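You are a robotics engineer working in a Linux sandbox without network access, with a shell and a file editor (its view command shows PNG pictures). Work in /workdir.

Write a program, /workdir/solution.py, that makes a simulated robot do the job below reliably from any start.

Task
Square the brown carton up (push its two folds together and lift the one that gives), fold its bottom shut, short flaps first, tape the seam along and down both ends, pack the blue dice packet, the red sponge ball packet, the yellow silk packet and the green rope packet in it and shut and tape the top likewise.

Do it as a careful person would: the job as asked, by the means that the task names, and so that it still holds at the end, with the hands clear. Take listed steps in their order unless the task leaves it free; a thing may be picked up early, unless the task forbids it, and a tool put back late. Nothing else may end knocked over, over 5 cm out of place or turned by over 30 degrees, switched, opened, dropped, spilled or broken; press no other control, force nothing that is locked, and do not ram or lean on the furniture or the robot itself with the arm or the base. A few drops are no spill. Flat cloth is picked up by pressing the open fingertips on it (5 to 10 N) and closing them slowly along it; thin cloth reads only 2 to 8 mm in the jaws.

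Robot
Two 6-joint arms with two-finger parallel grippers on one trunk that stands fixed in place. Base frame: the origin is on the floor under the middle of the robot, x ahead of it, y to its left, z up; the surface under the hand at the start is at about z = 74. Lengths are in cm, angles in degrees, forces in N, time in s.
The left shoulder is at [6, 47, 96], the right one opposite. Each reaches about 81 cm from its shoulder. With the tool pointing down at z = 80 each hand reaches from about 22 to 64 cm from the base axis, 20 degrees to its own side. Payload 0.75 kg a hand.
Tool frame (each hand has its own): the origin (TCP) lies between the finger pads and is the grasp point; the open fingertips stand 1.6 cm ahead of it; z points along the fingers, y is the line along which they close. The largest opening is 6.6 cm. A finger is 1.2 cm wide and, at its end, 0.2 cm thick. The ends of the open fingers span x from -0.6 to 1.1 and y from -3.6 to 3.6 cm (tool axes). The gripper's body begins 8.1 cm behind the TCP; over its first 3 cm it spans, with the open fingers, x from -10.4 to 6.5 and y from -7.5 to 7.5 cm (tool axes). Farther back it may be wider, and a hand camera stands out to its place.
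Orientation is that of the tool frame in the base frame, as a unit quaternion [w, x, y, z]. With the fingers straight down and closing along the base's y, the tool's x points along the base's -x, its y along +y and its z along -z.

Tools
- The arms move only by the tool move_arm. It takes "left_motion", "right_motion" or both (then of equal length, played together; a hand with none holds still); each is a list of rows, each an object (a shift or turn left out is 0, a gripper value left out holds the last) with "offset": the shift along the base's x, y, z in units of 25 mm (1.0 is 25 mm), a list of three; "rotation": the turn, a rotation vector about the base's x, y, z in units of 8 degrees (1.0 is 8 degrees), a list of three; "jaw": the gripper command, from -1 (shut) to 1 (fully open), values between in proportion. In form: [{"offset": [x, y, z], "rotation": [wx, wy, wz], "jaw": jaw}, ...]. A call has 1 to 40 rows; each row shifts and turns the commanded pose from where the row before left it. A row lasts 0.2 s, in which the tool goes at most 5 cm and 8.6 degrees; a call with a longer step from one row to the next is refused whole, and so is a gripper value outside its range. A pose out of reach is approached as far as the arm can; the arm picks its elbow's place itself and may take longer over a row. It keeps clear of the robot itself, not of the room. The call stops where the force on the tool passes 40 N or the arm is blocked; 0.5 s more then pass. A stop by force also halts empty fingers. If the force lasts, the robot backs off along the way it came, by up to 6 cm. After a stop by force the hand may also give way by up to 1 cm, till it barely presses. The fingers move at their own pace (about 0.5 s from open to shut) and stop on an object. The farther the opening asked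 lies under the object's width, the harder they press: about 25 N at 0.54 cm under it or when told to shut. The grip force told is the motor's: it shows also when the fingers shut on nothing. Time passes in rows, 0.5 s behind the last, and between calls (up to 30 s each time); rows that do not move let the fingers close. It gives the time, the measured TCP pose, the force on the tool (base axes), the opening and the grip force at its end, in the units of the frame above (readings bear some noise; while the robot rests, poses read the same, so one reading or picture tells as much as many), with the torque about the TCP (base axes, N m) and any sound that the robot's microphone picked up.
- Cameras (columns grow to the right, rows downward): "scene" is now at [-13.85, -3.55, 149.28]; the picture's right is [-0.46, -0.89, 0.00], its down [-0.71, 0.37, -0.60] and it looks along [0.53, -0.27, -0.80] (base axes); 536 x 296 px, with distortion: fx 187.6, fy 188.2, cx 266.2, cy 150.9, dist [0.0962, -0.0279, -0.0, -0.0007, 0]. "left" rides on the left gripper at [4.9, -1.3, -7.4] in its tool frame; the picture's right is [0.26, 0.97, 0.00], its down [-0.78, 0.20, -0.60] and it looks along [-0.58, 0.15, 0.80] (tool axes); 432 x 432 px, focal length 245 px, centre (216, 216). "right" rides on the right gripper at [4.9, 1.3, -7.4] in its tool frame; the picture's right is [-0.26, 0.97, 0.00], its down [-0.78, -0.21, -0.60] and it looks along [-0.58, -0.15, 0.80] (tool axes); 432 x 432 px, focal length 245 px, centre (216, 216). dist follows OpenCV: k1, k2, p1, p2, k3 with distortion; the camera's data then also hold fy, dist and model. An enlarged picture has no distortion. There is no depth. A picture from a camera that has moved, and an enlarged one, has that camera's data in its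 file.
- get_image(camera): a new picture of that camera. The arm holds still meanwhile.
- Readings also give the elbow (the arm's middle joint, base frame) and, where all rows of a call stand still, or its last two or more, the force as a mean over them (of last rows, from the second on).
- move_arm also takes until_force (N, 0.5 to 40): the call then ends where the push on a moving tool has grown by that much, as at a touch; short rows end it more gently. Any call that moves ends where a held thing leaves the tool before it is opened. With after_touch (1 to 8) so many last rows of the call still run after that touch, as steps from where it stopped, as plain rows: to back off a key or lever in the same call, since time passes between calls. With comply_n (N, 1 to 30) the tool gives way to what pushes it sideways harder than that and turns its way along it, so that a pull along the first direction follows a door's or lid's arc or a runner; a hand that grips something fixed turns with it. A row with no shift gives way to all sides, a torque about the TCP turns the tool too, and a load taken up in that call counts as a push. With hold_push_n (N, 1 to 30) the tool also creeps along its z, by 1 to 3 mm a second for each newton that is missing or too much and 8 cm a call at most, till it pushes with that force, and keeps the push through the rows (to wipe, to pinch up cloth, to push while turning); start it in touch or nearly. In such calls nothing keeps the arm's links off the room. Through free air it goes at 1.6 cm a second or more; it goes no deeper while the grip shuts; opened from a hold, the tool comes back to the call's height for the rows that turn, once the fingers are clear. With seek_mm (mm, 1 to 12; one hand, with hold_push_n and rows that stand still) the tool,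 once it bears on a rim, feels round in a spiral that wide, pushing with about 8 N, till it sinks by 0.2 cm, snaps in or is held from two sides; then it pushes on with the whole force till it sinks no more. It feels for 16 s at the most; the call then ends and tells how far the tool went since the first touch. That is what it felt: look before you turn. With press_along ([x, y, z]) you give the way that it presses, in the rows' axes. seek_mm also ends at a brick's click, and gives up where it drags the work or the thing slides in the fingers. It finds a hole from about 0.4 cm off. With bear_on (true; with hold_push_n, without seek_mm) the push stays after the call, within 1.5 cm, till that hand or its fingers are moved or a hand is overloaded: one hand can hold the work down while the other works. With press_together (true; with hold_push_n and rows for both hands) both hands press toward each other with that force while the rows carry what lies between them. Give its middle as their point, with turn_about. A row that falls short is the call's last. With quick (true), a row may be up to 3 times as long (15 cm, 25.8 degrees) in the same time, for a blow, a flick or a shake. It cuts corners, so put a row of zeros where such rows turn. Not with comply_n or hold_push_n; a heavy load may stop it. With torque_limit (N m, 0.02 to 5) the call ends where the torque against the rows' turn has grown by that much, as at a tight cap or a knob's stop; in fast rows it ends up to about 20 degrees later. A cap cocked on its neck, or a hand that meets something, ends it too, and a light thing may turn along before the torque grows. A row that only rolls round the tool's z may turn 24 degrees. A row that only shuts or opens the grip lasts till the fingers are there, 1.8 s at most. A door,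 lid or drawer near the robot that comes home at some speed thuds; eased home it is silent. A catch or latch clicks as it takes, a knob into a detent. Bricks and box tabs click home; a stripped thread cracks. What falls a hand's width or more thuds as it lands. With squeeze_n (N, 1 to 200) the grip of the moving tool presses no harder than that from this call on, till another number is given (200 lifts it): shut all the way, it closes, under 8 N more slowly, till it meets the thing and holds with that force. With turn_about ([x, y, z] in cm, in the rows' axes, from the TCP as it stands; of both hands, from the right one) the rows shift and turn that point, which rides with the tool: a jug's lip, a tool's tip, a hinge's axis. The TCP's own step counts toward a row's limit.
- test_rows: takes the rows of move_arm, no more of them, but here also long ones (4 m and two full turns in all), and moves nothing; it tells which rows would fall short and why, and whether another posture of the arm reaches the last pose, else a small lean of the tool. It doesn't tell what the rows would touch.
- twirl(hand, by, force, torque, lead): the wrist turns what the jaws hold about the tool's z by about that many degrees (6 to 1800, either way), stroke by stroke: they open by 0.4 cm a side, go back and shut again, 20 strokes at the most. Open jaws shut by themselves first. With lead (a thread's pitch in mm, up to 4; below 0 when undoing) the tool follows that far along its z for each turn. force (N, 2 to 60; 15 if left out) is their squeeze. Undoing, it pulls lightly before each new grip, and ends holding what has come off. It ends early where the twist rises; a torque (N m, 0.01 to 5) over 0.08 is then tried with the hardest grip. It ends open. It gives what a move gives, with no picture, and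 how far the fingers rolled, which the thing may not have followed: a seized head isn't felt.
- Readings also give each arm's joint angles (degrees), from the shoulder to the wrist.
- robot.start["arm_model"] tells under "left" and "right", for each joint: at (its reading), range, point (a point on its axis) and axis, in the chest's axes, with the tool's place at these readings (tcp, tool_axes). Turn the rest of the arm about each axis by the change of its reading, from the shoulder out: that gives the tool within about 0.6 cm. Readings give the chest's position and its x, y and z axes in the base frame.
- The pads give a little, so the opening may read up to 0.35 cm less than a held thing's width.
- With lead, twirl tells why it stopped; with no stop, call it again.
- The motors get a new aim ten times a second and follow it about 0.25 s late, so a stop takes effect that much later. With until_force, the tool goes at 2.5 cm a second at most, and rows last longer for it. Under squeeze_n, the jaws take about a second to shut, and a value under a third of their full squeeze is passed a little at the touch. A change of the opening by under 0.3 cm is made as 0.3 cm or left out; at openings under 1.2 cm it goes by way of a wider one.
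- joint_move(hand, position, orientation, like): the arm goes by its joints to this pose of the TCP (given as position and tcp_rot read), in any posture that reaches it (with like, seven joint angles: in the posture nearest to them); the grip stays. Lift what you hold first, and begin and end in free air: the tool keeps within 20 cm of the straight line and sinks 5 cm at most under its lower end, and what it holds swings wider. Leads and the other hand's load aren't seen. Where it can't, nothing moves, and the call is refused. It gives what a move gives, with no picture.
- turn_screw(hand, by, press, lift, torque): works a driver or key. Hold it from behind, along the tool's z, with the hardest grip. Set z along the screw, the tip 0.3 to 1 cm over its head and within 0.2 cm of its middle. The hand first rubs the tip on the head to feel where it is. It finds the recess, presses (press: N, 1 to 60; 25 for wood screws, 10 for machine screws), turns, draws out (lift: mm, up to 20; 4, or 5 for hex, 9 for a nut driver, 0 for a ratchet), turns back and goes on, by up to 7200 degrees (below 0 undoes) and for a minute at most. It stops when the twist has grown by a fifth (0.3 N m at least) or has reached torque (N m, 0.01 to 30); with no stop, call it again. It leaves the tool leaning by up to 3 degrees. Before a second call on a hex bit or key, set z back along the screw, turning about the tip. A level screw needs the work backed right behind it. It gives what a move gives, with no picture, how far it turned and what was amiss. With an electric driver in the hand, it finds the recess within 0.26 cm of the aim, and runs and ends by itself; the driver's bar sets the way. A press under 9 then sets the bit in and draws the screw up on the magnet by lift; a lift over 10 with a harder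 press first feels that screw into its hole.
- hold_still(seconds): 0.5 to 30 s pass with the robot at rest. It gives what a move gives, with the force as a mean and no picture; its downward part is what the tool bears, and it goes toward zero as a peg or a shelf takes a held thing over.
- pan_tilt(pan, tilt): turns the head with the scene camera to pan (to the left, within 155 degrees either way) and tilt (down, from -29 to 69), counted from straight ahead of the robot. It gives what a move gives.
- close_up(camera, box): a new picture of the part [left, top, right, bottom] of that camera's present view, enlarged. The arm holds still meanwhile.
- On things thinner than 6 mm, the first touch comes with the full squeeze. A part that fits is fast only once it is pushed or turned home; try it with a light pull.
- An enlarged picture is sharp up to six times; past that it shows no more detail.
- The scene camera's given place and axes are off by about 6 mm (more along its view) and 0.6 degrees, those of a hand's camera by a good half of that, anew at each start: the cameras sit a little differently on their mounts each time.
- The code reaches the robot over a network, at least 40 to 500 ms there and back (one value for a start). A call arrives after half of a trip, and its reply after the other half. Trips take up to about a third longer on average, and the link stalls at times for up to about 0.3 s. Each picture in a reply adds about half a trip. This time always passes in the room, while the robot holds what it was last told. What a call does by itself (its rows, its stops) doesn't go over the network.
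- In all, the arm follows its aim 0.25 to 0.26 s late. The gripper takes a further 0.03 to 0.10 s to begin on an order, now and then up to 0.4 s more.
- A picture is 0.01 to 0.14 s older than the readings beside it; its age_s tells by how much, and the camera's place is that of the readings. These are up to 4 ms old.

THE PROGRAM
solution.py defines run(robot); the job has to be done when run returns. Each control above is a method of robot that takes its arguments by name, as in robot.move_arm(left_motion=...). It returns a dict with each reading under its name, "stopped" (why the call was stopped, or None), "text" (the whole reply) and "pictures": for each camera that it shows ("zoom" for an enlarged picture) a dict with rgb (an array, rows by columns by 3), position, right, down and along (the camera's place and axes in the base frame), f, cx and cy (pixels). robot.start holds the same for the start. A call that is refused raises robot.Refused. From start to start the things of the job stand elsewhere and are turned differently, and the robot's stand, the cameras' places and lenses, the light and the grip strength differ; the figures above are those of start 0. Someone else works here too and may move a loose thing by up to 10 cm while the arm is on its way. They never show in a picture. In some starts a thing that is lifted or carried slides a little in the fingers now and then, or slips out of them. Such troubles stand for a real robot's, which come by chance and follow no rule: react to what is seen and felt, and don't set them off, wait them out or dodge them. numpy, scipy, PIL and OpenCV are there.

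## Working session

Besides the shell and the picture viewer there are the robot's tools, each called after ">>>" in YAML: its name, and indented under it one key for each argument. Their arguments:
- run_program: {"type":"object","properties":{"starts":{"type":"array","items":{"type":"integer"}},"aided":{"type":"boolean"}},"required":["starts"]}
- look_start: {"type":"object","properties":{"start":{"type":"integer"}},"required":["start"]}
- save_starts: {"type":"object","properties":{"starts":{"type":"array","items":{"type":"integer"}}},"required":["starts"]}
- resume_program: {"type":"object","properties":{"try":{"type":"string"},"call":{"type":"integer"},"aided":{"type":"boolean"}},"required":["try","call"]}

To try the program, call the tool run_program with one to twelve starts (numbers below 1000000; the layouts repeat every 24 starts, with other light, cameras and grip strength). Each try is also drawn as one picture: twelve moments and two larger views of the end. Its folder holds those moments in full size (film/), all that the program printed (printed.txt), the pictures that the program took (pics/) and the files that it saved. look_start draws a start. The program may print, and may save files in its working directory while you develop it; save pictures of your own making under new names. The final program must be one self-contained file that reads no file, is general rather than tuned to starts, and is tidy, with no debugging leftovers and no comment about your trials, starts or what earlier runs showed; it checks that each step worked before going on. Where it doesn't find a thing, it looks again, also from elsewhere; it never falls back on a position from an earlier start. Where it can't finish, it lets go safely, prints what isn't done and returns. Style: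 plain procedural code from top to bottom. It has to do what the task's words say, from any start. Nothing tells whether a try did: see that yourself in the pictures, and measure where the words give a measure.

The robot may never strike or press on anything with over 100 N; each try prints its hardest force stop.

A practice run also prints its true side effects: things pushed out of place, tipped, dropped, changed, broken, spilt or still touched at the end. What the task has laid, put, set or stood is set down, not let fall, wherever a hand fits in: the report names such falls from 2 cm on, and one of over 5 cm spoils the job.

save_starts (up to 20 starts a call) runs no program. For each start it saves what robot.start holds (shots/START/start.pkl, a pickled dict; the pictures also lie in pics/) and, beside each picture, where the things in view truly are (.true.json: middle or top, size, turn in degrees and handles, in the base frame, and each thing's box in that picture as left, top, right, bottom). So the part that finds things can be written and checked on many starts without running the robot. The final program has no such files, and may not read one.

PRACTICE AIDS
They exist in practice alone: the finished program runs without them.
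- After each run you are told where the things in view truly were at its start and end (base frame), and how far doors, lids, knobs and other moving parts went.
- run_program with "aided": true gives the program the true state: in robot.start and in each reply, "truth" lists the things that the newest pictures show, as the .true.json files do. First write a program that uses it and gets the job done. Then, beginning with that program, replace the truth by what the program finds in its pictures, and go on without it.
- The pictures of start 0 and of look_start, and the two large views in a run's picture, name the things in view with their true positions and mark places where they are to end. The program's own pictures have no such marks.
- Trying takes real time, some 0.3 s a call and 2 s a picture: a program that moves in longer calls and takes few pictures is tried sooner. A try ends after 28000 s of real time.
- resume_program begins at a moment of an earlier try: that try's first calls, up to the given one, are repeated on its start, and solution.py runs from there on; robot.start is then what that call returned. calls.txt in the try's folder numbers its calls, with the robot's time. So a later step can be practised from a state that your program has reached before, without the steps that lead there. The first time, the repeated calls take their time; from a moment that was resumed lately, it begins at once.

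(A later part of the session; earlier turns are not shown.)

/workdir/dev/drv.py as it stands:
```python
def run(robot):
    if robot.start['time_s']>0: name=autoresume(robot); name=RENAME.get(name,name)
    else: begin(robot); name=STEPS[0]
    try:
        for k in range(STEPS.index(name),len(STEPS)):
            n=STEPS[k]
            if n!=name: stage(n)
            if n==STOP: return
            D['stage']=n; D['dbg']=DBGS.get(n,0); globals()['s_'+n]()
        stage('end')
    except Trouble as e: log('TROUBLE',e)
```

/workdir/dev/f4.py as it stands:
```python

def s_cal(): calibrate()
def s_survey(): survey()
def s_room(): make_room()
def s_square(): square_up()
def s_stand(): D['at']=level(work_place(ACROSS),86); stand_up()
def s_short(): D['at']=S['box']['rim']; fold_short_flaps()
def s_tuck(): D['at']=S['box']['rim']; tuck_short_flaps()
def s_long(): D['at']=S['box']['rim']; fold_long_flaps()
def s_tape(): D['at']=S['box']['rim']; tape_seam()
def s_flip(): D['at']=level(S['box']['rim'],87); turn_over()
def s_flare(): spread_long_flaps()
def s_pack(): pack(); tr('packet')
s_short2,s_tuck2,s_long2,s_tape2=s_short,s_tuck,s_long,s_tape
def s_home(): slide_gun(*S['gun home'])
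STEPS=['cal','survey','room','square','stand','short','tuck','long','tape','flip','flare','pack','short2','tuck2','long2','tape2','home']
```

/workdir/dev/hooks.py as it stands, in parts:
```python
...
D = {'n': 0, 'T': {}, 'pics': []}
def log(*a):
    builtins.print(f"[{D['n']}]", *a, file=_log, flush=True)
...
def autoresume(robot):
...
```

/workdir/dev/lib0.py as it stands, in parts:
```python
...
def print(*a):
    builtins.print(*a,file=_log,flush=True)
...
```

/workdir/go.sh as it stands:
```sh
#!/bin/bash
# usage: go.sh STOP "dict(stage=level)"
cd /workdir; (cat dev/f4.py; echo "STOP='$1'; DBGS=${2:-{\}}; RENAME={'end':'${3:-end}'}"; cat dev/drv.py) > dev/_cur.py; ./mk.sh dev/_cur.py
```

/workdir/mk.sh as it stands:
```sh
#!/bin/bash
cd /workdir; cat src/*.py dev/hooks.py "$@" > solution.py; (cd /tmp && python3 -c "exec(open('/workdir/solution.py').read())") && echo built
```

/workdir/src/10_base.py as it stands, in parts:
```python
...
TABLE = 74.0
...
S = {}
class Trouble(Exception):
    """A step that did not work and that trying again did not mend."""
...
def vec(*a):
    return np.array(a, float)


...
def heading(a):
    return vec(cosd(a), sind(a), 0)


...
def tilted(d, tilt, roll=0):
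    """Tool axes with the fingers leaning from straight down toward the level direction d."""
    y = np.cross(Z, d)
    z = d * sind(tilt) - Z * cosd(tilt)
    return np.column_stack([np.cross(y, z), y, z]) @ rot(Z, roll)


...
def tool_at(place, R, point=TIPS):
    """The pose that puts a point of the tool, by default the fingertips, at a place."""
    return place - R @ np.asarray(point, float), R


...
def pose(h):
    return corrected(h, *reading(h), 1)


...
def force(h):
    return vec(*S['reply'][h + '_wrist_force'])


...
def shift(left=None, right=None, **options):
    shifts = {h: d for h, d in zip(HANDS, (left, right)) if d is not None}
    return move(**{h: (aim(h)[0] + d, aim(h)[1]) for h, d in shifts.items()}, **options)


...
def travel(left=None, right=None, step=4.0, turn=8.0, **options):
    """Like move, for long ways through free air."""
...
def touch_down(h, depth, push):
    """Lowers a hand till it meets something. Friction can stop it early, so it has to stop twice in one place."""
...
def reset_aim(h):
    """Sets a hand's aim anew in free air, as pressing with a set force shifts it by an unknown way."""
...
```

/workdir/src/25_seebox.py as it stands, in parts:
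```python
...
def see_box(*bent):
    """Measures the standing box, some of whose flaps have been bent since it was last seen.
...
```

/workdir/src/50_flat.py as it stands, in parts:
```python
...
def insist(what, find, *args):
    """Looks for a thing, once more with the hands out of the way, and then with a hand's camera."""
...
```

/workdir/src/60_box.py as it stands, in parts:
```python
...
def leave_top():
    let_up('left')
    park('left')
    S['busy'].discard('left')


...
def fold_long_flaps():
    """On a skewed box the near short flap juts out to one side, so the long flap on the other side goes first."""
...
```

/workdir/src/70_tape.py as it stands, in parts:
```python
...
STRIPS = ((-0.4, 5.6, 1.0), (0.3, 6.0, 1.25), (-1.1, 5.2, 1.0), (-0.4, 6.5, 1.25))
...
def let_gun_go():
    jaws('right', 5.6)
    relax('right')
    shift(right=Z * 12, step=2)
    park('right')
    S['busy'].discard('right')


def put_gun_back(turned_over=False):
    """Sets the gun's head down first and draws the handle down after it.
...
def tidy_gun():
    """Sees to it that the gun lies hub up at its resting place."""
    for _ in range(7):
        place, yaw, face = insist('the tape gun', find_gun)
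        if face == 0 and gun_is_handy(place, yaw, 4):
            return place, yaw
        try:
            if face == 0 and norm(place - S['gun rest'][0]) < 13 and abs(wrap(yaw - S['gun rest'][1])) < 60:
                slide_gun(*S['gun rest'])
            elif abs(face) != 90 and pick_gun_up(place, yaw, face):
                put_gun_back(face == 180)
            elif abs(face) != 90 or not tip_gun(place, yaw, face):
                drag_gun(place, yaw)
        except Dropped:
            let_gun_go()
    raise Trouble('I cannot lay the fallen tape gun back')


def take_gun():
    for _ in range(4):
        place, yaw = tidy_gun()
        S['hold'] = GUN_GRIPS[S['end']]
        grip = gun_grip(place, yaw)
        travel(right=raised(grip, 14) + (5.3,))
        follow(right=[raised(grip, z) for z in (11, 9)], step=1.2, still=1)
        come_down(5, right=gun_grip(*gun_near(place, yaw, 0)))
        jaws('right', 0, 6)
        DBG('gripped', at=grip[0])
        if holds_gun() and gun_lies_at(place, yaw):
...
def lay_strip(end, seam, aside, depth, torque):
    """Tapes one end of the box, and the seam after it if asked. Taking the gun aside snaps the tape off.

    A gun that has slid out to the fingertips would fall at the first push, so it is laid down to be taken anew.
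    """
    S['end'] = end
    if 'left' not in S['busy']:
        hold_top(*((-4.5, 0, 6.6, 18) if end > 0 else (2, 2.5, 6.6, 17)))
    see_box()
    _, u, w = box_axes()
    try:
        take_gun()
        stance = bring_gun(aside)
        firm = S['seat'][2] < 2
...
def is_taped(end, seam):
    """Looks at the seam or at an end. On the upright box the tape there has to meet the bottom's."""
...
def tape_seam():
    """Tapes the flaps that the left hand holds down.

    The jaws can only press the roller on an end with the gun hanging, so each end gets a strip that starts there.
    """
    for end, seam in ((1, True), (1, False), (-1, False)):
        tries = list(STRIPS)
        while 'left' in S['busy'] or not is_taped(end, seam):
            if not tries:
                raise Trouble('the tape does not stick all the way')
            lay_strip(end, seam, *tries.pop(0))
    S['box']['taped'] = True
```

>>> resume_program:
  try: "160_start92"
  call: 179
  aided: true

```text
start 92: the program ran to its end; ended at 462 s after 47 calls; force stops 0; side effects: none; picture: runs/161_start92/film.png
truly, at the start (base frame, cm): brown carton middle [39.4, -11.6, 74.2], turned -90.0 degrees; blue dice packet middle [30.2, 11.3, 76.0], turned -87.0 degrees; brown carton inside top [35.0, -11.6, 81.8], turned -90.0 degrees; red sponge ball packet middle [36.7, 16.8, 76.5], turned -92.0 degrees; yellow silk packet middle [43.3, 11.9, 75.8], turned -88.0 degrees; green rope packet middle [49.5, 15.9, 76.3], turned -93.0 degrees; stock tray middle [39.7, 13.8, 74.6], turned -90.0 degrees; brown carton left bottom flap middle [30.9, -8.1, 74.8], turned to 0.0 degrees (shut 90.0, open 0.0); brown carton front bottom flap middle [30.5, -11.7, 74.2], turned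 to 0.0 degrees (shut 90.0, open 0.0); brown carton left wall middle [39.4, -8.1, 74.8], turned to 2.0 degrees (shut 90.0, open 0.0); brown carton back bottom flap middle [30.6, -26.7, 75.1], turned to 0.0 degrees (shut 90.0, open 0.0); brown carton back wall middle [39.5, -26.6, 75.1], turned to 178.0 degrees (shut 90.0, open 0.0); brown carton left top flap middle [47.9, -8.0, 74.8], turned to 0.0 degrees (shut 90.0, open 0.0); brown carton front top flap middle [48.3, -11.6, 74.2], turned to 0.0 degrees (shut 90.0, open 0.0); brown carton back top flap middle [48.4, -26.5, 75.1], turned to 0.0 degrees (shut 90.0, open 0.0)
truly, at the end (base frame, cm): brown carton middle [39.3, -24.5, 86.6], turned -7.0 degrees; blue dice packet middle [30.2, 11.3, 76.0], turned -87.0 degrees; brown carton inside top [40.3, -16.9, 91.1], turned -7.0 degrees; red sponge ball packet middle [36.7, 16.8, 76.5], turned -92.0 degrees; yellow silk packet middle [43.3, 11.9, 75.8], turned -88.0 degrees; green rope packet middle [49.5, 15.9, 76.3], turned -93.0 degrees; brown carton front bottom flap middle [39.3, -24.6, 95.5], turned to -1.4 degrees (shut 90.0, open 0.0); red tape gun middle [44.2, -49.0, 76.9], turned 9.0 degrees; brown carton left bottom flap middle [33.2, -16.2, 90.8], turned to 97.8 degrees (shut 90.0, open 0.0); brown carton left wall middle [29.5, -15.5, 86.6], turned to 87.4 degrees (shut 90.0, open 0.0); brown carton front top flap middle [39.4, -24.4, 77.8], turned to 1.4 degrees (shut 90.0, open 0.0); brown carton right bottom flap middle [47.9, -17.6, 91.2], turned to 91.5 degrees (shut 90.0, open 0.0); red t-shirt middle [59.4, 42.7, 79.0], its own corners (two of the hem, then the upper outer ends) [[55.1, 32.8, 74.6], [56.9, 36.0, 74.5], [63.4, 33.0, 77.4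], [61.9, 33.0, 74.8]], the middle of its top edge [61.6, 48.5, 82.3], 12% lying open; brown carton left top flap middle [29.5, -15.5, 78.2], turned to 0.0 degrees (shut 90.0, open 0.0); brown carton right wall middle [51.7, -18.3, 86.6], turned to 87.4 degrees (shut 90.0, open 0.0); brown carton back bottom flap middle [41.9, -9.3, 95.5], turned to 0.1 degrees (shut 90.0, open 0.0)
truly, parts that move: brown carton left bottom flap turns from 90 (shut) to 0 (open) degrees: 0 at the start, 0 to 167.1 on the way, 97.8 at the end; brown carton front bottom flap turns from 90 (shut) to 0 (open) degrees: 0 at the start, -1.9 to 0.2 on the way, -1.4 at the end; brown carton left wall turns from 90 (shut) to 0 (open) degrees: 2 at the start, 2 to 135 on the way, 87.4 at the end; brown carton back bottom flap turns from 90 (shut) to 0 (open) degrees: 0 at the start, -12.1 to 0.4 on the way, 0.1 at the end; brown carton back wall turns from 90 (shut) to 0 (open) degrees: 178 at the start, 45 to 178 on the way, 92.6 at the end; brown carton left top flap turns from 90 (shut) to 0 (open) degrees: 0 at the start, 0 to 0 on the way, 0 at the end; brown carton front top flap turns from 90 (shut) to 0 (open) degrees: 0 at the start, 0 to 3.5 on the way, 1.4 at the end; brown carton back top flap turns from 90 (shut) to 0 (open) degrees: 0 at the start, -0.3 to 2.2 on the way, 0.3 at the end
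```

```bash
cd /workdir && cut -c1-170 runs/161_start92/log.txt | grep -v " A \| | l " ; ./go.sh flip
```

```text
[179] 160_start92 tuck 0.14
[198] box [ 40.6 -16.2  91.6] -9 fit 0.86 err [ 0.5 -0. ] -0 skew 3/3 [54 44 -2  0] [56 41 -2  0]
[209]   STOP row 5 (right hand): the held thing left the tool; the commanded pose is now the call move
[226] box [ 40.6 -16.8  91.6] -7 fit 1.07 err [0.  0.1] 0 skew 3/3 [91 94 -1 -2] [92 98  0 -1]
[226] #### ck long t=461.5
built
```

>>> resume_program:
  try: "160_start93"
  call: 276
  aided: true

```text
start 93: the program ran to its end; ended at 1022 s after 281 calls; force stops 0; side effects: none; picture: runs/162_start93/film.png
truly, at the start (base frame, cm): blue dice packet middle [34.2, 18.6, 76.0], turned -86.0 degrees; brown carton inside top [33.0, -4.3, 81.8], turned -88.0 degrees; red sponge ball packet middle [40.6, 24.2, 76.5], turned -91.0 degrees; yellow silk packet middle [47.3, 19.4, 75.8], turned -87.0 degrees; green rope packet middle [53.5, 23.5, 76.3], turned -92.0 degrees; stock tray middle [43.7, 21.3, 74.6], turned -89.0 degrees; brown carton left wall middle [37.3, -0.7, 74.8], turned to 2.0 degrees (shut 90.0, open 0.0); brown carton left bottom flap middle [28.8, -1.0, 74.8], turned to 0.0 degrees (shut 90.0, open 0.0); brown carton front bottom flap middle [28.5, -4.5, 74.2], turned to 0.0 degrees (shut 90.0, open 0.0); brown carton back wall middle [38.0, -19.2, 75.1], turned to 178.0 degrees (shut 90.0, open 0.0); brown carton back bottom flap middle [29.1, -19.5, 75.1], turned to 0.0 degrees (shut 90.0, open 0.0); brown carton left top flap middle [45.8, -0.4, 74.8], turned to 0.0 degrees (shut 90.0, open 0.0); brown carton front top flap middle [46.3, -3.9, 74.2], turned to 0.0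 degrees (shut 90.0, open 0.0); brown carton back top flap middle [46.8, -18.8, 75.1], turned to 0.0 degrees (shut 90.0, open 0.0); red t-shirt middle [59.4, 52.6, 79.0], its own corners (two of the hem, then the upper outer ends) [[55.1, 42.8, 74.6], [56.9, 46.0, 74.5], [63.4, 43.0, 77.4], [61.9, 43.0, 74.8]], the middle of its top edge [61.6, 58.4, 82.3], 12% lying open; washing basket middle [60.0, 53.0, 78.2], turned 180.0 degrees
truly, at the end (base frame, cm): brown carton middle [38.3, -24.4, 86.6], turned -7.0 degrees; blue dice packet middle [34.2, 18.6, 76.0], turned -86.0 degrees; brown carton inside top [39.3, -16.7, 91.1], turned -7.0 degrees; red sponge ball packet middle [40.6, 24.2, 76.5], turned -91.0 degrees; yellow silk packet middle [47.3, 19.4, 75.8], turned -87.0 degrees; green rope packet middle [53.5, 23.5, 76.3], turned -92.0 degrees; brown carton front bottom flap middle [38.8, -20.6, 91.7], turned to 89.8 degrees (shut 90.0, open 0.0); red tape gun middle [44.8, -41.4, 76.9], turned 32.0 degrees; brown carton left bottom flap middle [32.3, -16.0, 91.1], turned to 92.9 degrees (shut 90.0, open 0.0); brown carton front top flap middle [38.4, -24.3, 77.8], turned to 0.7 degrees (shut 90.0, open 0.0); brown carton left wall middle [28.5, -15.4, 86.6], turned to 87.5 degrees (shut 90.0, open 0.0); brown carton right bottom flap middle [47.0, -17.6, 91.0], turned to 94.8 degrees (shut 90.0, open 0.0); red t-shirt middle [59.4, 52.6, 79.0], its own corners (two of the hem, then the upper outer ends) [[55.1, 42.8, 74.6], [56.9, 46.0, 74.5], [63.4, 43.0, 77.4], [61.9, 43.0, 74.8]], the middle of its top edge [61.6, 58.4, 82.3], 12% lying open; brown carton back bottom flap middle [40.4, -13.0, 91.7], turned to 90.5 degrees (shut 90.0, open 0.0); washing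 basket middle [60.0, 53.0, 78.2], turned 180.0 degrees; brown carton left top flap middle [28.5, -15.4, 78.2], turned to 0.0 degrees (shut 90.0, open 0.0)
truly, parts that move: brown carton left wall turns from 90 (shut) to 0 (open) degrees: 2 at the start, 2 to 135 on the way, 87.5 at the end; brown carton left bottom flap turns from 90 (shut) to 0 (open) degrees: 0 at the start, 0 to 172 on the way, 92.9 at the end; brown carton front bottom flap turns from 90 (shut) to 0 (open) degrees: 0 at the start, -2 to 90.5 on the way, 89.8 at the end; brown carton back wall turns from 90 (shut) to 0 (open) degrees: 178 at the start, 45 to 178 on the way, 92.5 at the end; brown carton back bottom flap turns from 90 (shut) to 0 (open) degrees: 0 at the start, -12.3 to 90.5 on the way, 90.5 at the end; brown carton left top flap turns from 90 (shut) to 0 (open) degrees: 0 at the start, 0 to 0 on the way, 0 at the end; brown carton front top flap turns from 90 (shut) to 0 (open) degrees: 0 at the start, 0 to 5.7 on the way, 0.7 at the end; brown carton back top flap turns from 90 (shut) to 0 (open) degrees: 0 at the start, -3.4 to 2.1 on the way, 0.7 at the end
```

```bash
cd /workdir && cut -c1-170 runs/162_start93/log.txt | grep -v "score"
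```

```text
[276] 160_start93 tape 0.39
[277] box [ 40.2 -17.   91.6] -8 fit 0.49 err [0.4 0.2] 0 skew 0/3 [90 90 88 90] [95 95 90 90]
[279] gun [ 45.1 -41.   76.9] 31 err [0.6 0.4] -1
[283] gun near [ 45.3 -40.5  76.9] 32 err [0.8 0.9] 0
[290]   STOP row 9 (right hand): the held thing left the tool; the commanded pose is now the call move
[301] gun [ 43.9 -42.2  76.9] 32 err [0.5 0.3] -1
[302] box [ 40.2 -16.7  91.6] -7 fit 0.75 err [0.4 0.2] 1 skew 3/3 [90 90 53 52] [95 93 53 53]
[335] box [ 40.4 -17.2  91.6] -8 fit 0.50 err [0.5 0.2] 0 skew 1/3 [90 90 90 90] [95 93 90 90]
[336] box [ 40.3 -17.1  91.6] -8 fit 0.47 err [0.4 0.2] 0 skew 3/3 [90 90 75 86] [95 93 90 90]
[337] box [ 40.2 -17.1  91.6] -8 fit 0.49 err [0.3 0.2] 0 skew -0/3 [90 90 91 90] [95 93 90 90]
[339] gun [ 43.9 -42.2  76.9] 32 err [0.5 0.3] -1
[343] gun near [ 44.4 -41.7  76.9] 33 err [1.  0.8] 0
[355] seat [17.9  0.5 -0.4 -0.8] 104 true tilt 67 est 66.1
[359] seat [17.8  0.  -0.3 -0.6] 92 true tilt 90 est 89.9
[381] wall 1 -6:-0.2 -6:-0.1 -6:0.1 -6:0.3 -6:0.5 -6:0.7 -6:0.8 -6:0.8 -6:0.9 -6:0.8 -6:1.0 -6:1.0 -5:1.0 -4:1.2R -3:1.2R -2:1.2 -2:1.2R -1:1.0 push 6.0
[386] seat [16.5 -0.  -0.4 -1. ] 74 true tilt 89 est 88.3
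[410] seat [16.  -0.  -0.4 -0.5] 73 true tilt 90 est 89.8
[421]   >> heard: snap
[437] box [ 40.  -16.5  91.6] -7 fit 0.87 err [0.5 0.3] 0 skew 2/3 [90 90 89 88] [95 93 90 90]
[438]    taped [22 22 22 21 21 21 22 22 22 22 22 22 22 22 23]
[438] is_taped (1, True) True
[442]    taped [12 11 12 12 11 12 12 11 12 11 11 11 11 10 10 10 10 10]
[442] is_taped (1, False) True
[443]    taped [0 0 0 0 0 0 0 0 0 0 0 0 0 0 0 0 0 0]
[443] is_taped (-1, False) False
[454] box [ 40.  -16.5  91.6] -7 fit 0.69 err [0.5 0.3] 0 skew 2/3 [90 90 90 89] [95 93 90 90]
[456] gun [ 44.8 -41.   76.9] 32 err [0.6 0.3] -1
[460] gun near [ 44.8 -40.8  76.9] 33 err [0.6 0.5] 0
[467]   STOP row 8 (right hand): the held thing left the tool; the commanded pose is now the call move
[479] gun [ 43.9 -40.8  76.9] 31 err [0.6 0.4] 0
[480] box [ 40.  -16.5  91.6] -7 fit 0.87 err [0.5 0.3] 0 skew 2/2 [90 90 89 88] [95 93 90 90]
[481]    taped [0 0 0 0 0 0 0 0 0 0 0 0 0 0 0 0 0 0]
[481] is_taped (-1, False) False
[492] box [ 39.9 -16.5  91.6] -7 fit 0.69 err [0.4 0.3] 0 skew 2/2 [90 90 89 89] [95 93 90 90]
[494] gun [ 43.9 -40.8  76.9] 31 err [0.6 0.4] 0
[498] gun near [ 43.9 -40.7  76.9] 31 err [0.6 0.5] 0
[509] seat [63.  -0.3 -0.2  1.9] 93 true tilt 61 est 62.7
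[512] seat [76.2 -0.6 -0.1  2.6] 88 true tilt 75 est 76.7
[516] seat [75.3 -0.6 -0.3  2.5] 62 true tilt 79 est 80.3
[538] wall -1 -6:0.1 -6:-0.0 -6:-0.1 -6:0.2 -6:0.2 -6:0.5 -6:0.7 -6:0.6 -6:0.7 -6:0.9 -6:1.0 -6:1.4 -5:1.4 -4:1.5R -3:1.7R -2:1.7 -2:1.3R -1:1.4 push 4.3
[540]   >> heard: snap
[556] box [ 40.1 -16.5  91.6] -7 fit 0.87 err [0.5 0.3] 0 skew 2/3 [90 90 88 88] [95 93 90 90]
[557]    taped [22 22 22 22 22 22 22 22 22 22 21 21 21 21 21 21 21 21]
[557] is_taped (-1, False) True
[557] #### ck flip t=1019.2
```

```bash
cd /workdir && for d in runs/155_* runs/160_*; do echo "$(basename $d) takes $(grep -c 'gun near' $d/log.txt) left $(grep -c 'held thing left' $d/log.txt) slid $(grep ' seat ' $d/log.txt | python3 -c "
import sys,re
print(sum(abs(float(re.search(r'seat \[(.*?)\]',l)[1].split()[2]))>0.9 for l in sys.stdin))") sees $(grep -c ' sees ' $d/log.txt) moved $(grep -c MOVED $d/log.txt) istaped $(grep is_taped $d/log.txt | awk '{printf substr($NF,1,1)}')"; done; cat src/80_pack.py
```

```text
155_start48 takes 4 left 0 slid 0 sees 18 moved 4 istaped TTFTTTFT
155_start51 takes 4 left 1 slid 0 sees 17 moved 1 istaped TTFTTTFT
155_start52 takes 4 left 2 slid 0 sees 18 moved 2 istaped TTFTTTFT
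155_start53 takes 4 left 1 slid 0 sees 18 moved 1 istaped TTFTTTFT
155_start54 takes 0 left 0 slid 0 sees 0 moved 0 istaped 
155_start55 takes 4 left 1 slid 0 sees 18 moved 2 istaped TTFTTTFT
155_start57 takes 4 left 2 slid 0 sees 16 moved 0 istaped TTFTTTFT
155_start58 takes 5 left 3 slid 0 sees 17 moved 1 istaped TTFTTTFT
155_start59 takes 4 left 1 slid 0 sees 18 moved 2 istaped TTFTTTFT
155_start61 takes 5 left 2 slid 0 sees 16 moved 1 istaped TTFTTTFT
155_start62 takes 4 left 0 slid 0 sees 16 moved 1 istaped TTFTTTFT
155_start65 takes 4 left 1 slid 0 sees 16 moved 0 istaped TTFTTTFT
160_start73 takes 4 left 0 slid 0 sees 18 moved 2 istaped TTFTTTFT
160_start74 takes 4 left 2 slid 0 sees 16 moved 1 istaped TTFTTTFT
160_start80 takes 4 left 0 slid 0 sees 16 moved 1 istaped TTFTTTFT
160_start84 takes 4 left 0 slid 0 sees 18 moved 3 istaped TTFTTTFT
160_start87 takes 4 left 2 slid 0 sees 16 moved 2 istaped TTFTTTFT
160_start88 takes 4 left 2 slid 0 sees 16 moved 1 istaped TTFTTTFT
160_start90 takes 4 left 1 slid 0 sees 16 moved 0 istaped TTFTTTFT
160_start91 takes 5 left 0 slid 0 sees 16 moved 0 istaped TTFTTTFFT
160_start92 takes 0 left 0 slid 0 sees 0 moved 0 istaped 
160_start93 takes 4 left 1 slid 4 sees 0 moved 0 istaped FF
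160_start94 takes 4 left 2 slid 0 sees 16 moved 2 istaped TTFTTTFT
160_start95 takes 6 left 0 slid 0 sees 16 moved 2 istaped TFTFFTTTFT


# ---------------------------------------------------------------- packing

# The corner of the box that each packet goes to, along and across it. The two low ones share an end.
CORNERS = {'yellow': (1, 1), 'blue': (1, -1), 'red': (-1, 1), 'green': (-1, -1)}
BOX_FLOOR = TABLE + 0.75


def handover_place():
    """The spot beside the tray where the left hand sets packets down for the right one, and their heading there."""
    def cost(p):
        yaw = bearing(p - shoulder('left'))
        faults = [1.5 - clearance(S['tray'], p, yaw, (5.5, 4)), S['edge'] + 7 - p[0],
                  strain('left', p, tilted(heading(yaw), 30)) / 3, strain('right', p - heading(yaw) * 2.3, tilted(heading(yaw), 8)) + 0.5]
        return np.maximum(faults, 0).sum() - 0.05 * p[1]

    p = min((vec(x, y, TABLE + 2.5) for x in range(30, 46) for y in range(-22, 1)), key=cost)
    return level(p, TABLE), bearing(p - shoulder('left'))


def grip_height(name):
    """How far above a packet's middle the jaws take it."""
    height = PACKETS[name][2]
    return max(height - 0.9, 2.1) - height / 2


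def floor_at(place):
    return TRAY_FLOOR if clearance([place], *S['tray place'], (10.5, 13.5)) < 0 else TABLE


def packet_near(h, name, place, yaw):
    """A packet as a hand's camera sees it near a place, or None."""
    cam = hand_view(h)
    place, yaw, _ = match(cam, packet_model(name), place, 4, yaw + np.arange(-30, 31, 6), 0.25)
    place, yaw, score = match(cam, packet_model(name), place, 1, yaw + np.arange(-5, 5.1, 1), 0.16)
    return (place, yaw) if score > 0.3 else None


def holds(h):
    return 1.8 < gap(h) < 5.4


def pick(h, name, found, grip, wary):
    """Looks at a packet from close by and takes it in the pose that grip gives. True if it is held.

    A wary hand gives up where its camera does not show the packet at its place.
    """
    def back(k, aside=0.0):
        p, R = grip(*found)
        return p + unit(Z - R[:, 2]) * k + R[:, 0] * aside, R, PACKETS[name][1] + 1.9 if wary else 6.6

    travel(**{h: [(level(back(9)[0], 97),) + back(9)[1:], back(9, 2.5 * (h == 'right'))]}, still=1)
    seen = packet_near(h, name, *found)
    if seen and norm(seen[0] - found[0]) < 2.5:
        found = seen
    elif wary:
        return False
    follow(**{h: [back(k) for k in (7, 5.8, 4.8)]}, gain=0.8, step=1.2, still=1)
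    seen = packet_near(h, name, *found)
    if wary and not (seen and abs((seen[0] - found[0]) @ back(0)[1][:, 1]) < 0.8 and norm(seen[0] - found[0]) < 2):
        return False
    follow(**{h: [back(k) for k in (3, 1.2, 0)]}, gain=0.8, step=1.2, still=1, lagging=True)
    DBG('down', at=found[0], half=14)
    jaws(h, 0, 4)
    if not holds(h):
        jaws(h, 6.6)
    return holds(h)


def lift(h):
    shift(**{h: Z * 3}, step=1)
    shift(**{h: Z * 7}, step=2)


def lower(h, goal, height):
    """Lowers a held packet from a height onto its place. False if it meets something before it is there."""
    if follow(**{h: [raised(goal, z) for z in (height, height - 1.5, 3, 1.5)]}, gain=0.8, step=1.2, still=1):
        shift(**{h: Z * (goal[0] - pose(h)[0])[2]}, step=0.4, until_force=14)
    DBG('set', at=goal[0], half=20)
    log('   lowered', pose(h)[0] - goal[0])
    return pose(h)[0][2] < goal[0][2] + 1.5


def release(h):
    jaws(h, gap(h) + 1.3)
    shift(**{h: -aim(h)[1][:, 2] * 4}, step=1)


def tray_way():
    """The direction of the tray's length that leads away from the left shoulder."""
    middle, yaw = S['tray place']
    return heading(wrap(yaw + 90, 180, bearing(middle - shoulder('left'))))


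def draw_near(name, place):
    """Hooks the left fingertips behind a packet at the far end of the tray and draws it past the tray's middle."""
    _, width, height = PACKETS[name]
    way = tray_way()
    goal = S['tray place'][0] - way * 5

    def hook(p, turn, tilt):
        spot = level(p + way * (width / 2 + 3), TRAY_FLOOR + max(1.5, height - 1.4))
        return tool_at(spot, tilted(heading(bearing(way) + turn), tilt), finger_front(0)) + (3.5,)

    turn, tilt = easiest('left', [(-2.5 * k, 42 + k) for k in range(12)], lambda option: [hook(place, *option)])
    travel(left=raised(hook(place, turn, tilt), 14))
    come_down(5, left=hook(place, turn, tilt), point=TIPS)
    DBG('hook', turn, tilt, at=place, half=16)
    follow(left=[hook(place + (goal - place) * t, turn * (1 - t), tilt) for t in np.linspace(0, 1, 9)[1:]],
           point=TIPS, gain=0.6, lagging=True, step=0.7)
    DBG('drawn', at=place, half=16)
    shift(left=Z * 4 + way * 2, step=1)
    park('left')


def left_grip(name, option, place, yaw):
    """The left hand's pose at a packet. For reach it tilts, then twists, leans and keeps to the packet's near end."""
    tilt, twist, lean, back = option
    yaw = wrap(yaw, 180, bearing(place - shoulder('left')))
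    side = np.sign(wrap(bearing(place - shoulder('left')) - yaw))
    d = heading(yaw + side * twist)
    return place + Z * grip_height(name) - heading(yaw) * back, rot(d, side * lean) @ tilted(d, tilt)


def fetch(name, found, wary):
    """Brings a packet to the handover spot with the left hand. True if it has left its place."""
    spot, spot_yaw = S['handover']

    def leaving(option):
        height = PACKETS[name][2] / 2 + grip_height(name)
        return spot + Z * height - heading(spot_yaw) * option[3], tilted(heading(spot_yaw), option[0])

    options = [(tilt, 0, 0, 0) for tilt in range(20, 37, 4)] + [(36, 0, 0, 1), (36, 0, 0, 2)]
    options += [(36 + 6 * k, 15 * k, 12 * k, 2) for k in np.linspace(0.1, 1, 10)]
    option = easiest('left', options, lambda o: [left_grip(name, o, *found), leaving(o)])
    DBG('fetch', option)
    held = pick('left', name, found, lambda *packet: left_grip(name, option, *packet), wary)
    if held:
        lift('left')
        travel(left=raised(leaving(option), 9), step=3, turn=6)
        if holds('left'):
            lower('left', leaving(option), 7)
            release('left')
    park('left')
    return held


def right_grip(name, place, yaw):
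    """The right hand's pose at a packet that points along yaw: off its middle, so that the hand fits into the box."""
    d = heading(yaw)
    return place + Z * grip_height(name) + d * (6.15 - PACKETS[name][0] / 2), tilted(d, -8)


def print_in_hand():
    """The right hand's picture without its light and shade, which leaves the print on a held packet."""
    light = colours(hand_view('right')['rgb'])['light']
    return cv2.GaussianBlur(light, (0, 0), 2) - cv2.GaussianBlur(light, (0, 0), 8)


def still_sits(taken):
    """Whether a held packet's print lies within about 7 mm of where it was when it was taken."""
    fit = cv2.matchTemplate(print_in_hand()[:250, 80:290], taken[60:190, 140:230], cv2.TM_CCOEFF_NORMED)
    off = vec(*np.unravel_index(fit.argmax(), fit.shape)) - 60
    log('   sits', round(float(fit.max()), 2), off)
    return fit.max() > 0.4 and norm(off) < 22


def shows_in_box(name):
    """Whether the right hand's camera, held over the box, shows a packet's colour on the box's floor."""
    cam = hand_view('right')
    floor = plan_view(cam, colours(cam['rgb'])[name + ' packet'], level(S['box']['rim'], BOX_FLOOR + 2.5), (14, 21), 0.5)
    log('   in box', name, floor.sum() / 4)
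    return floor.sum() / 4 > 8


def put_in(name, found, wary):
    """Takes a packet with the right hand and sets it down in its corner of the box.

    One that has slid in the jaws would not fit there, so it goes back to be taken anew.
    """
    rim, u, w = box_axes()
    along, across = CORNERS[name]
    goal = (level(rim + u * along * 3.8 + w * across * 3, BOX_FLOOR + PACKETS[name][2] / 2 + grip_height(name) + 0.6),
            rot(u, across * 14) @ tilted(-along * u, -8))
    if pick('right', name, found, lambda place, yaw: right_grip(name, place, wrap(yaw, 180, found[1])), wary):
        source, taken = pose('right'), print_in_hand()
        lift('right')
        shift(right=Z * (99 - aim('right')[0][2]), step=2)
        travel(right=[raised(goal, 21), raised(goal, 16)], step=3, turn=6)
        placed = holds('right') and (not wary or still_sits(taken)) and lower('right', goal, 11)
        if placed:
            release('right')
        shift(right=Z * (goal[0][2] + 21 - aim('right')[0][2]), step=2)
        if not placed and holds('right'):
            travel(right=[(level(source[0], 99), source[1]), raised(source, 9)], step=3, turn=6)
            lower('right', source, 7)
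            release('right')
        else:
            jaws('right', 6.6)
            if shows_in_box(name):
                S['packed'].add(name)
    park('right')


def look_for_packet(name, place):
    """Finds a packet near a place, or else anywhere on the table."""
    found = find_packet(name, place, 11, floor_at(place)) or insist(
        f'the {name} packet', find_packet, name, vec(44, -5, 0), (26, 38), TABLE)
    if floor_at(found[0]) != floor_at(place):
        found = find_packet(name, found[0], 3, floor_at(found[0])) or found
    return found


def pack_one(name):
    """Takes a packet from wherever it lies now one step nearer to the box, till it is inside."""
    place, spot, stays = S['packets'][name][0], S['handover'][0], 0
    for attempt in range(12):
        last = place
        place, yaw = look_for_packet(name, place)
        stays = stays + 1 if attempt and norm(place - last) < 1 else 0
        yaw = min((yaw, yaw + 180), key=lambda a: cramp(*right_grip(name, place, a)))
        on_table, handy = floor_at(place) == TABLE, cramp(*right_grip(name, place, yaw)) < 2.2
        far = strain('left', *left_grip(name, (28, 0, 0, 0), place, yaw)) > 0 and (place - S['tray place'][0]) @ tray_way() > 2
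        if clearance([place], S['box']['rim'], S['box']['yaw'], BOX_HALF) < 0:
            S['packed'].add(name)
        elif on_table and 3 < norm((place - spot) * FLAT) < 13 and stays % 2 == handy:
            drag(place + Z * PACKETS[name][2] / 2, spot)
        elif on_table and handy:
            see_box()
            put_in(name, (place, yaw), stays < 4)
        elif not on_table and far and len(S['packed']) == 3 and stays < 2:
            draw_near(name, place)
        elif fetch(name, (place, yaw), stays < 2):
            place = spot
        if name in S['packed']:
            return
    raise Trouble(f'I cannot get the {name} packet into the box')


def pack():
    S['handover'] = handover_place()
    move_box(vec(42, S['handover'][0][1] - 21.5, 0), ACROSS, 3)
    S['packets'] = {name: look_for_packet(name, place) for name, (place, _) in S['packets'].items()}
    for name in sorted(PACKETS, key=lambda n: S['packets'][n][0] @ tray_way()):
        pack_one(name)
    see_box()
```

```bash
cd /workdir && awk '/ck tape t/,/ck flip/' runs/160_start95/log.txt | grep -v "score\|\] box\|\] gun" | cut -c1-200; echo; awk '/ck tape2/,/ck home/' runs/160_start91/log.txt | grep -v "score\|\] box\|\] gun" | cut -c1-200 | tail -18; grep -h "STOP" runs/160_start{87,90}/log.txt | grep -v "held thing" | cut -c1-160
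```

```text
[293] #### ck tape t=575.0
[312] seat [ 4.8  0.5  0.1 -0.8] 65 true tilt 56 est 55.0
[316] seat [ 4.7  0.5  0.1 -1.7] 94 true tilt 92 est 88.8
[334] wall 1 -6:-0.0 -6:0.3 -6:0.5 -6:0.6 -6:0.8 -6:0.8 -6:0.8 -6:0.9 -5:1.0 -4:1.0R -3:0.9R -2:0.9 -2:0.9R -1:0.9 push 3.5
[339] seat [ 5.7  0.1 -0.  -2.2] 69 true tilt 92 est 88.9
[363] seat [ 5.9 -0.1  0.  -0.8] 72 true tilt 91 est 89.7
[374]   >> heard: snap
[391]    taped [22 22 22 21 22 22 22 20 18 21 22 23 23 23 23]
[391] is_taped (1, True) True
[395]    taped [4 4 3 3 3 3 4 4 4 5 6 6 6 6 7 8 8 9]
[395] is_taped (1, False) False
[424] seat [ 6.   0.2  0.1 -0.6] 63 true tilt 56 est 55.3
[428] seat [ 5.7  0.   0.1 -1.6] 91 true tilt 91 est 89.4
[447] wall 1 -6:-0.0 -6:0.3 -6:0.5 -6:0.6 -6:0.7 -6:0.8 -6:0.8 -6:0.8 -6:0.9 -5:0.9 -4:1.0R -3:0.9R -2:0.9 -2:1.0R -1:1.0 push 4.1
[449]   >> heard: snap
[468]    taped [ 4  4  4  5  5  6  6  6  6  5  5  5  5  6  7  8  9 11]
[468] is_taped (1, False) True
[469]    taped [0 0 0 0 0 0 0 0 0 0 0 0 0 0 0 0 0 0]
[469] is_taped (-1, False) False
[497] seat [60.3 -0.3 -0.3  1.7] 85 true tilt 57 est 60.5
[500] seat [76.4 -0.9  0.2  2.1] 87 true tilt 74 est 77.4
[504] seat [75.  -0.9  0.2  1.7] 55 true tilt 80 est 81.1
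[523] wall -1 -6:0.1 -6:0.0 -6:-0.1 -6:0.1 -6:0.2 -6:0.3 -6:0.8 -6:0.7 -6:1.1 -5:0.8 -4:0.9 -3:0.9 -2:0.9R -2:1.0 -1:1.1 push 4.4
[525]   >> heard: snap
[542]    taped [23 23 23 23 23 22 22 22 22 22 22 19 15 10  5  1  0  0]
[542] is_taped (-1, False) False
[570] seat [64.5 -0.6 -0.3  1.9] 88 true tilt 61 est 64.4
[573] seat [74.7 -1.2  0.2  2. ] 88 true tilt 73 est 75.5
[577] seat [73.6 -1.2  0.1  1.8] 57 true tilt 78 est 79.5
[599] wall -1 -6:0.1 -6:0.0 -6:-0.0 -6:-0.1 -6:0.2 -6:0.4 -6:0.6 -6:0.7 -6:0.7 -6:0.9 -6:1.0 -6:1.7 -5:1.5R -4:1.5R -3:1.5 -2:1.5 -2:1.5R -1:1.3 push 4.3
[601]   >> heard: snap
[618]    taped [23 23 23 23 22 22 22 22 22 22 22 22 22 22 22 22 22 22]
[618] is_taped (-1, False) True
[618] #### ck flip t=1228.3

[1098] seat [64.5 -0.6 -0.5  1.8] 88 true tilt 62 est 64.8
[1101] seat [76.2 -0.8  0.1  1.9] 85 true tilt 76 est 77.7
[1105] seat [75.  -1.  -0.1  2.2] 53 true tilt 88 est 88.0
[1123] wall -1 -6:-0.0 -6:-0.1 -6:-0.1 -6:0.0 -6:0.2 -6:0.5 -6:0.7 -6:0.9 -5:0.8 -4:0.8 -3:0.9 -2:0.8R -2:0.9 -1:0.6 push 4.1
[1124]   >> heard: snap
[1142]    taped [24 24 23 22 20 15 10  5  2  0  0  0  0  0  0  1  3  7 12 17 20 21 21 21 21]
[1142] is_taped (-1, False) False
[1170] seat [64.8 -0.7 -0.5  1.7] 90 true tilt 63 est 65.4
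[1173] seat [76.5 -0.8 -0.   1.6] 86 true tilt 77 est 78.4
[1177] seat [75.5 -0.9 -0.2  1.8] 52 true tilt 88 est 88.3
[1193]   >> heard: snap, rip
[1198]   >> right row 2 (row 2: joint 5 at its end ; short by 0.5 cm and 0.0 degrees)
[1198] wall -1 -6:-0.0 -6:-0.1 -6:-0.1 -6:-0.1 -6:0.4 -6:0.6 -6:0.6 -6:0.7 -6:0.9 -6:1.0R -6:1.1 -5:1.1RS -4:1.3 -3:1.5R -2:1.3 -2:1.3R -1:1.3 push 4.7
[1200]   >> heard: snap
[1203]   >> right row 6 (row 6: the arm is stretched; short by 1.2 cm and 1.0 degrees)
[1217]    taped [22 22 22 22 22 22 22 22 22 22 21 21 21 21 21 21 21 21 21 21 21 21 21 21 21]
[1217] is_taped (-1, False) True
[1217] #### ck home t=2098.4
[533]   STOP row 2 (right hand):  at 44 N  call move
[255]   STOP row 3 (right hand):  at 43 N  call move
```

```bash
cd /workdir && python3 - <<'E'
p='src/70_tape.py'; s=open(p).read()
s=s.replace("""    A gun that has slid out to the fingertips would fall at the first push, so it is laid down to be taken anew.
""","""    A gun that has slid out to the fingertips would fall at the first push, so it is laid down to be taken anew.
    False if the gun slid or fell.
""")
s=s.replace("""    except Dropped:
        let_gun_go()
        leave_top()
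        tidy_gun()
        if not S['box']['strip']:
            S['box'] = insist('the box', likeliest_box, dict(S['box'], flaps=vec(90, 90, 50, 50)), S['box'])
            return fold_long_flaps()
    else:
        if firm:
            leave_top()
    see_box()
""","""    except Dropped:
        let_gun_go()
        leave_top()
        tidy_gun()
        if S['box']['strip']:
            see_box()
        else:
            S['box'] = insist('the box', likeliest_box, dict(S['box'], flaps=vec(90, 90, 50, 50)), S['box'])
            fold_long_flaps()
        return False
    if firm:
        leave_top()
        see_box()
    return firm
""")
s=s.replace("""        tries = list(STRIPS)
        while 'left' in S['busy'] or not is_taped(end, seam):
            if not tries:
                raise Trouble('the tape does not stick all the way')
            lay_strip(end, seam, *tries.pop(0))
""","""        laid = slips = 0
        while 'left' in S['busy'] or not is_taped(end, seam):
            if laid == len(STRIPS):
                raise Trouble('the tape does not stick all the way')
            if slips == 9:
                raise Trouble('the tape gun keeps slipping')
            if lay_strip(end, seam, *STRIPS[laid]):
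                laid += 1
            else:
                slips += 1
""")
open(p,'w').write(s)
E
cat > dev/x3.py <<'E'
def run(robot):
    autoresume(robot); D['stage']='tape'; S['end']=1; S['bearing']={'left':18}
    global call
    c0=call
    def call(name,**a):
        r=c0(name,**a)
        if name in ('move_arm','joint_move'): log(name,[k for k in a if 'motion' in k or k in('until_force','bear_on')],str(r['stopped'])[:50],force('left'),pose('left')[0][2].round(2))
        return r
    try:
        take_gun(); put_gun_back()
    except Dropped: let_gun_go()
    S['crept'].add('right'); reset_aim('right'); call('hold_still',seconds=2); log(force('left'))
    shift(right=Z); shift(right=-Z)
E
./mk.sh dev/x3.py
```

```text
built
```

>>> resume_program:
  try: "160_start93"
  call: 276
  aided: true

```text
start 93: the program ran to its end; ended at 569 s after 28 calls; force stops 0; side effects: post carton back bottom is still touched; post carton front bottom is still touched; picture: runs/163_start93/film.png
truly, at the start (base frame, cm): blue dice packet middle [34.2, 18.6, 76.0], turned -86.0 degrees; brown carton inside top [33.0, -4.3, 81.8], turned -88.0 degrees; red sponge ball packet middle [40.6, 24.2, 76.5], turned -91.0 degrees; yellow silk packet middle [47.3, 19.4, 75.8], turned -87.0 degrees; green rope packet middle [53.5, 23.5, 76.3], turned -92.0 degrees; stock tray middle [43.7, 21.3, 74.6], turned -89.0 degrees; brown carton left wall middle [37.3, -0.7, 74.8], turned to 2.0 degrees (shut 90.0, open 0.0); brown carton left bottom flap middle [28.8, -1.0, 74.8], turned to 0.0 degrees (shut 90.0, open 0.0); brown carton front bottom flap middle [28.5, -4.5, 74.2], turned to 0.0 degrees (shut 90.0, open 0.0); brown carton back wall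 middle [38.0, -19.2, 75.1], turned to 178.0 degrees (shut 90.0, open 0.0); brown carton back bottom flap middle [29.1, -19.5, 75.1], turned to 0.0 degrees (shut 90.0, open 0.0); brown carton left top flap middle [45.8, -0.4, 74.8], turned to 0.0 degrees (shut 90.0, open 0.0); brown carton front top flap middle [46.3, -3.9, 74.2], turned to 0.0 degrees (shut 90.0, open 0.0); brown carton back top flap middle [46.8, -18.8, 75.1], turned to 0.0 degrees (shut 90.0, open 0.0); red t-shirt middle [59.4, 52.6, 79.0], its own corners (two of the hem, then the upper outer ends) [[55.1, 42.8, 74.6], [56.9, 46.0, 74.5], [63.4, 43.0, 77.4], [61.9, 43.0, 74.8]], the middle of its top edge [61.6, 58.4, 82.3], 12% lying open; washing basket middle [60.0, 53.0, 78.2], turned 180.0 degrees
truly, at the end (base frame, cm): brown carton middle [38.3, -24.7, 86.6], turned -8.0 degrees; blue dice packet middle [34.2, 18.6, 76.0], turned -86.0 degrees; brown carton inside top [39.4, -17.1, 91.1], turned -8.0 degrees; red sponge ball packet middle [40.6, 24.2, 76.5], turned -91.0 degrees; yellow silk packet middle [47.3, 19.4, 75.8], turned -87.0 degrees; green rope packet middle [53.5, 23.5, 76.3], turned -92.0 degrees; brown carton left bottom flap middle [32.4, -16.2, 91.0], turned to 95.0 degrees (shut 90.0, open 0.0); brown carton front bottom flap middle [38.9, -20.9, 91.7], turned to 90.4 degrees (shut 90.0, open 0.0); brown carton back bottom flap middle [40.6, -13.3, 91.7], turned to 90.5 degrees (shut 90.0, open 0.0); brown carton left wall middle [28.7, -15.5, 86.6], turned to 87.5 degrees (shut 90.0, open 0.0); brown carton back wall middle [41.2, -9.5, 86.6], turned to 92.5 degrees (shut 90.0, open 0.0); brown carton right bottom flap middle [47.1, -18.0, 91.0], turned to 94.8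 degrees (shut 90.0, open 0.0); brown carton right wall middle [50.8, -18.7, 86.6], turned to 87.5 degrees (shut 90.0, open 0.0); brown carton left top flap middle [28.7, -15.5, 78.1], turned to 0.0 degrees (shut 90.0, open 0.0); brown carton front top flap middle [38.4, -24.5, 77.8], turned to 2.9 degrees (shut 90.0, open 0.0); brown carton right top flap middle [50.8, -18.7, 78.1], turned to 0.1 degrees (shut 90.0, open 0.0)
truly, parts that move: brown carton left wall turns from 90 (shut) to 0 (open) degrees: 2 at the start, 2 to 87.5 on the way, 87.5 at the end; brown carton left bottom flap turns from 90 (shut) to 0 (open) degrees: 0 at the start, 0 to 95.1 on the way, 95 at the end; brown carton front bottom flap turns from 90 (shut) to 0 (open) degrees: 0 at the start, 0 to 90.4 on the way, 90.4 at the end; brown carton back wall turns from 90 (shut) to 0 (open) degrees: 178 at the start, 92.5 to 178 on the way, 92.5 at the end; brown carton back bottom flap turns from 90 (shut) to 0 (open) degrees: 0 at the start, 0 to 90.5 on the way, 90.5 at the end; brown carton left top flap turns from 90 (shut) to 0 (open) degrees: 0 at the start, 0 to 0 on the way, 0 at the end; brown carton front top flap turns from 90 (shut) to 0 (open) degrees: 0 at the start, 0 to 3.3 on the way, 2.9 at the end; brown carton back top flap turns from 90 (shut) to 0 (open) degrees: 0 at the start, -1 to 0 on the way, -1 at the end
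```

```bash
cd /workdir && tail -22 runs/163_start93/log.txt | cut -c1-150
```

```text
[282] gun near [ 45.3 -40.5  76.9] 32 err [0.8 0.9] 0
[283] move_arm ['right_motion'] None [-1.   0.1 20.3] 93.91
[284] move_arm ['right_motion'] None [-0.5  0.4 20.7] 93.91
[285] move_arm ['right_motion'] None [-1.2  0.1 20.2] 93.91
[286] move_arm ['right_motion'] None [ 0.2  0.2 20.2] 93.91
[287] move_arm ['right_motion'] None [-0.4  0.6 20.8] 93.9
[289] move_arm ['right_motion'] None [ 0.4  0.1 20.1] 93.91
[290] move_arm ['right_motion'] None [ 0.2  0.7 21. ] 93.91
[291] move_arm ['right_motion'] None [-0.4 -1.  20.3] 93.91
[292] move_arm ['right_motion'] None [ 1.8 -4.4 21.7] 93.91
[293] move_arm ['right_motion'] None [ 1.  -3.6 21.6] 93.91
[294] move_arm ['right_motion'] None [ 1.1 -1.7 21.1] 93.9
[295] move_arm ['right_motion', 'until_force'] None [-0.4 -0.7 21.3] 93.9
[296] move_arm ['right_motion'] None [ 0.4 -2.3 20.8] 93.9
[297] move_arm ['right_motion'] None [ 0.3 -0.8 21.2] 93.9
[298] move_arm ['right_motion'] None [ 0.7 -1.6 21.6] 93.9
[299] move_arm ['right_motion'] None [-0.6 -2.2 20.2] 93.9
[300] move_arm ['right_motion'] None [-0.7 -1.6 20.8] 93.9
[301] joint_move [] None [ 0.  -0.5 20.7] 93.9
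[302] [ 0.5 -0.3 20.4]
[303] move_arm ['right_motion'] None [-0.3 -1.1 20. ] 93.9
[304] move_arm ['right_motion'] None [ 0.1 -1.  20.4] 93.9
```

```bash
cd /workdir && python3 - <<'E'
s=open('dev/x3.py').read()
s=s[:s.index("    try:")]+"""    travel(right=tool_at(vec(33,-55,TABLE+3),tilted(heading(0),0)))
    touch_down('right',4,12)
    shift(right=Z*3); shift(right=Z*3)
"""
open('dev/x3.py','w').write(s)
E
./mk.sh dev/x3.py
```

```text
built
```

>>> resume_program:
  try: "160_start93"
  call: 276

```text
start 93: the program ran to its end; ended at 532 s after 7 calls; force stops 0; side effects: post carton back bottom is still touched; post carton front bottom is still touched; picture: runs/164_start93/film.png
truly, at the start (base frame, cm): blue dice packet middle [34.2, 18.6, 76.0], turned -86.0 degrees; brown carton inside top [33.0, -4.3, 81.8], turned -88.0 degrees; red sponge ball packet middle [40.6, 24.2, 76.5], turned -91.0 degrees; yellow silk packet middle [47.3, 19.4, 75.8], turned -87.0 degrees; green rope packet middle [53.5, 23.5, 76.3], turned -92.0 degrees; stock tray middle [43.7, 21.3, 74.6], turned -89.0 degrees; brown carton left wall middle [37.3, -0.7, 74.8], turned to 2.0 degrees (shut 90.0, open 0.0); brown carton left bottom flap middle [28.8, -1.0, 74.8], turned to 0.0 degrees (shut 90.0, open 0.0); brown carton front bottom flap middle [28.5, -4.5, 74.2], turned to 0.0 degrees (shut 90.0, open 0.0); brown carton back wall middle [38.0, -19.2, 75.1], turned to 178.0 degrees (shut 90.0, open 0.0); brown carton back bottom flap middle [29.1, -19.5, 75.1], turned to 0.0 degrees (shut 90.0, open 0.0); brown carton left top flap middle [45.8, -0.4, 74.8], turned to 0.0 degrees (shut 90.0, open 0.0); brown carton front top flap middle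 [46.3, -3.9, 74.2], turned to 0.0 degrees (shut 90.0, open 0.0); brown carton back top flap middle [46.8, -18.8, 75.1], turned to 0.0 degrees (shut 90.0, open 0.0); red t-shirt middle [59.4, 52.6, 79.0], its own corners (two of the hem, then the upper outer ends) [[55.1, 42.8, 74.6], [56.9, 46.0, 74.5], [63.4, 43.0, 77.4], [61.9, 43.0, 74.8]], the middle of its top edge [61.6, 58.4, 82.3], 12% lying open; washing basket middle [60.0, 53.0, 78.2], turned 180.0 degrees
truly, at the end (base frame, cm): brown carton middle [38.3, -24.7, 86.6], turned -8.0 degrees; blue dice packet middle [34.2, 18.6, 76.0], turned -86.0 degrees; brown carton inside top [39.4, -17.1, 91.1], turned -8.0 degrees; red sponge ball packet middle [40.6, 24.2, 76.5], turned -91.0 degrees; yellow silk packet middle [47.3, 19.4, 75.8], turned -87.0 degrees; green rope packet middle [53.5, 23.5, 76.3], turned -92.0 degrees; brown carton left bottom flap middle [32.4, -16.2, 91.0], turned to 95.1 degrees (shut 90.0, open 0.0); brown carton front bottom flap middle [38.9, -20.9, 91.7], turned to 90.4 degrees (shut 90.0, open 0.0); brown carton back bottom flap middle [40.6, -13.3, 91.7], turned to 90.4 degrees (shut 90.0, open 0.0); brown carton left wall middle [28.7, -15.5, 86.6], turned to 87.5 degrees (shut 90.0, open 0.0); brown carton back wall middle [41.2, -9.5, 86.6], turned to 92.5 degrees (shut 90.0, open 0.0); brown carton right bottom flap middle [47.1, -18.0, 91.0], turned to 94.8 degrees (shut 90.0, open 0.0); brown carton left top flap middle [28.7, -15.5, 78.1], turned to 0.0 degrees (shut 90.0, open 0.0); brown carton front top flap middle [38.4, -24.4, 77.8], turned to 3.1 degrees (shut 90.0, open 0.0); brown carton back top flap middle [41.2, -9.5, 77.8], turned to -0.8 degrees (shut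 90.0, open 0.0); brown carton right top flap middle [50.8, -18.7, 78.1], turned to 0.1 degrees (shut 90.0, open 0.0)
truly, parts that move: brown carton left wall turns from 90 (shut) to 0 (open) degrees: 2 at the start, 2 to 87.5 on the way, 87.5 at the end; brown carton left bottom flap turns from 90 (shut) to 0 (open) degrees: 0 at the start, 0 to 95.1 on the way, 95.1 at the end; brown carton front bottom flap turns from 90 (shut) to 0 (open) degrees: 0 at the start, 0 to 90.4 on the way, 90.4 at the end; brown carton back wall turns from 90 (shut) to 0 (open) degrees: 178 at the start, 92.5 to 178 on the way, 92.5 at the end; brown carton back bottom flap turns from 90 (shut) to 0 (open) degrees: 0 at the start, 0 to 90.4 on the way, 90.4 at the end; brown carton left top flap turns from 90 (shut) to 0 (open) degrees: 0 at the start, 0 to 0 on the way, 0 at the end; brown carton front top flap turns from 90 (shut) to 0 (open) degrees: 0 at the start, 0 to 3.3 on the way, 3.1 at the end; brown carton back top flap turns from 90 (shut) to 0 (open) degrees: 0 at the start, -1 to 0 on the way, -0.8 at the end
```

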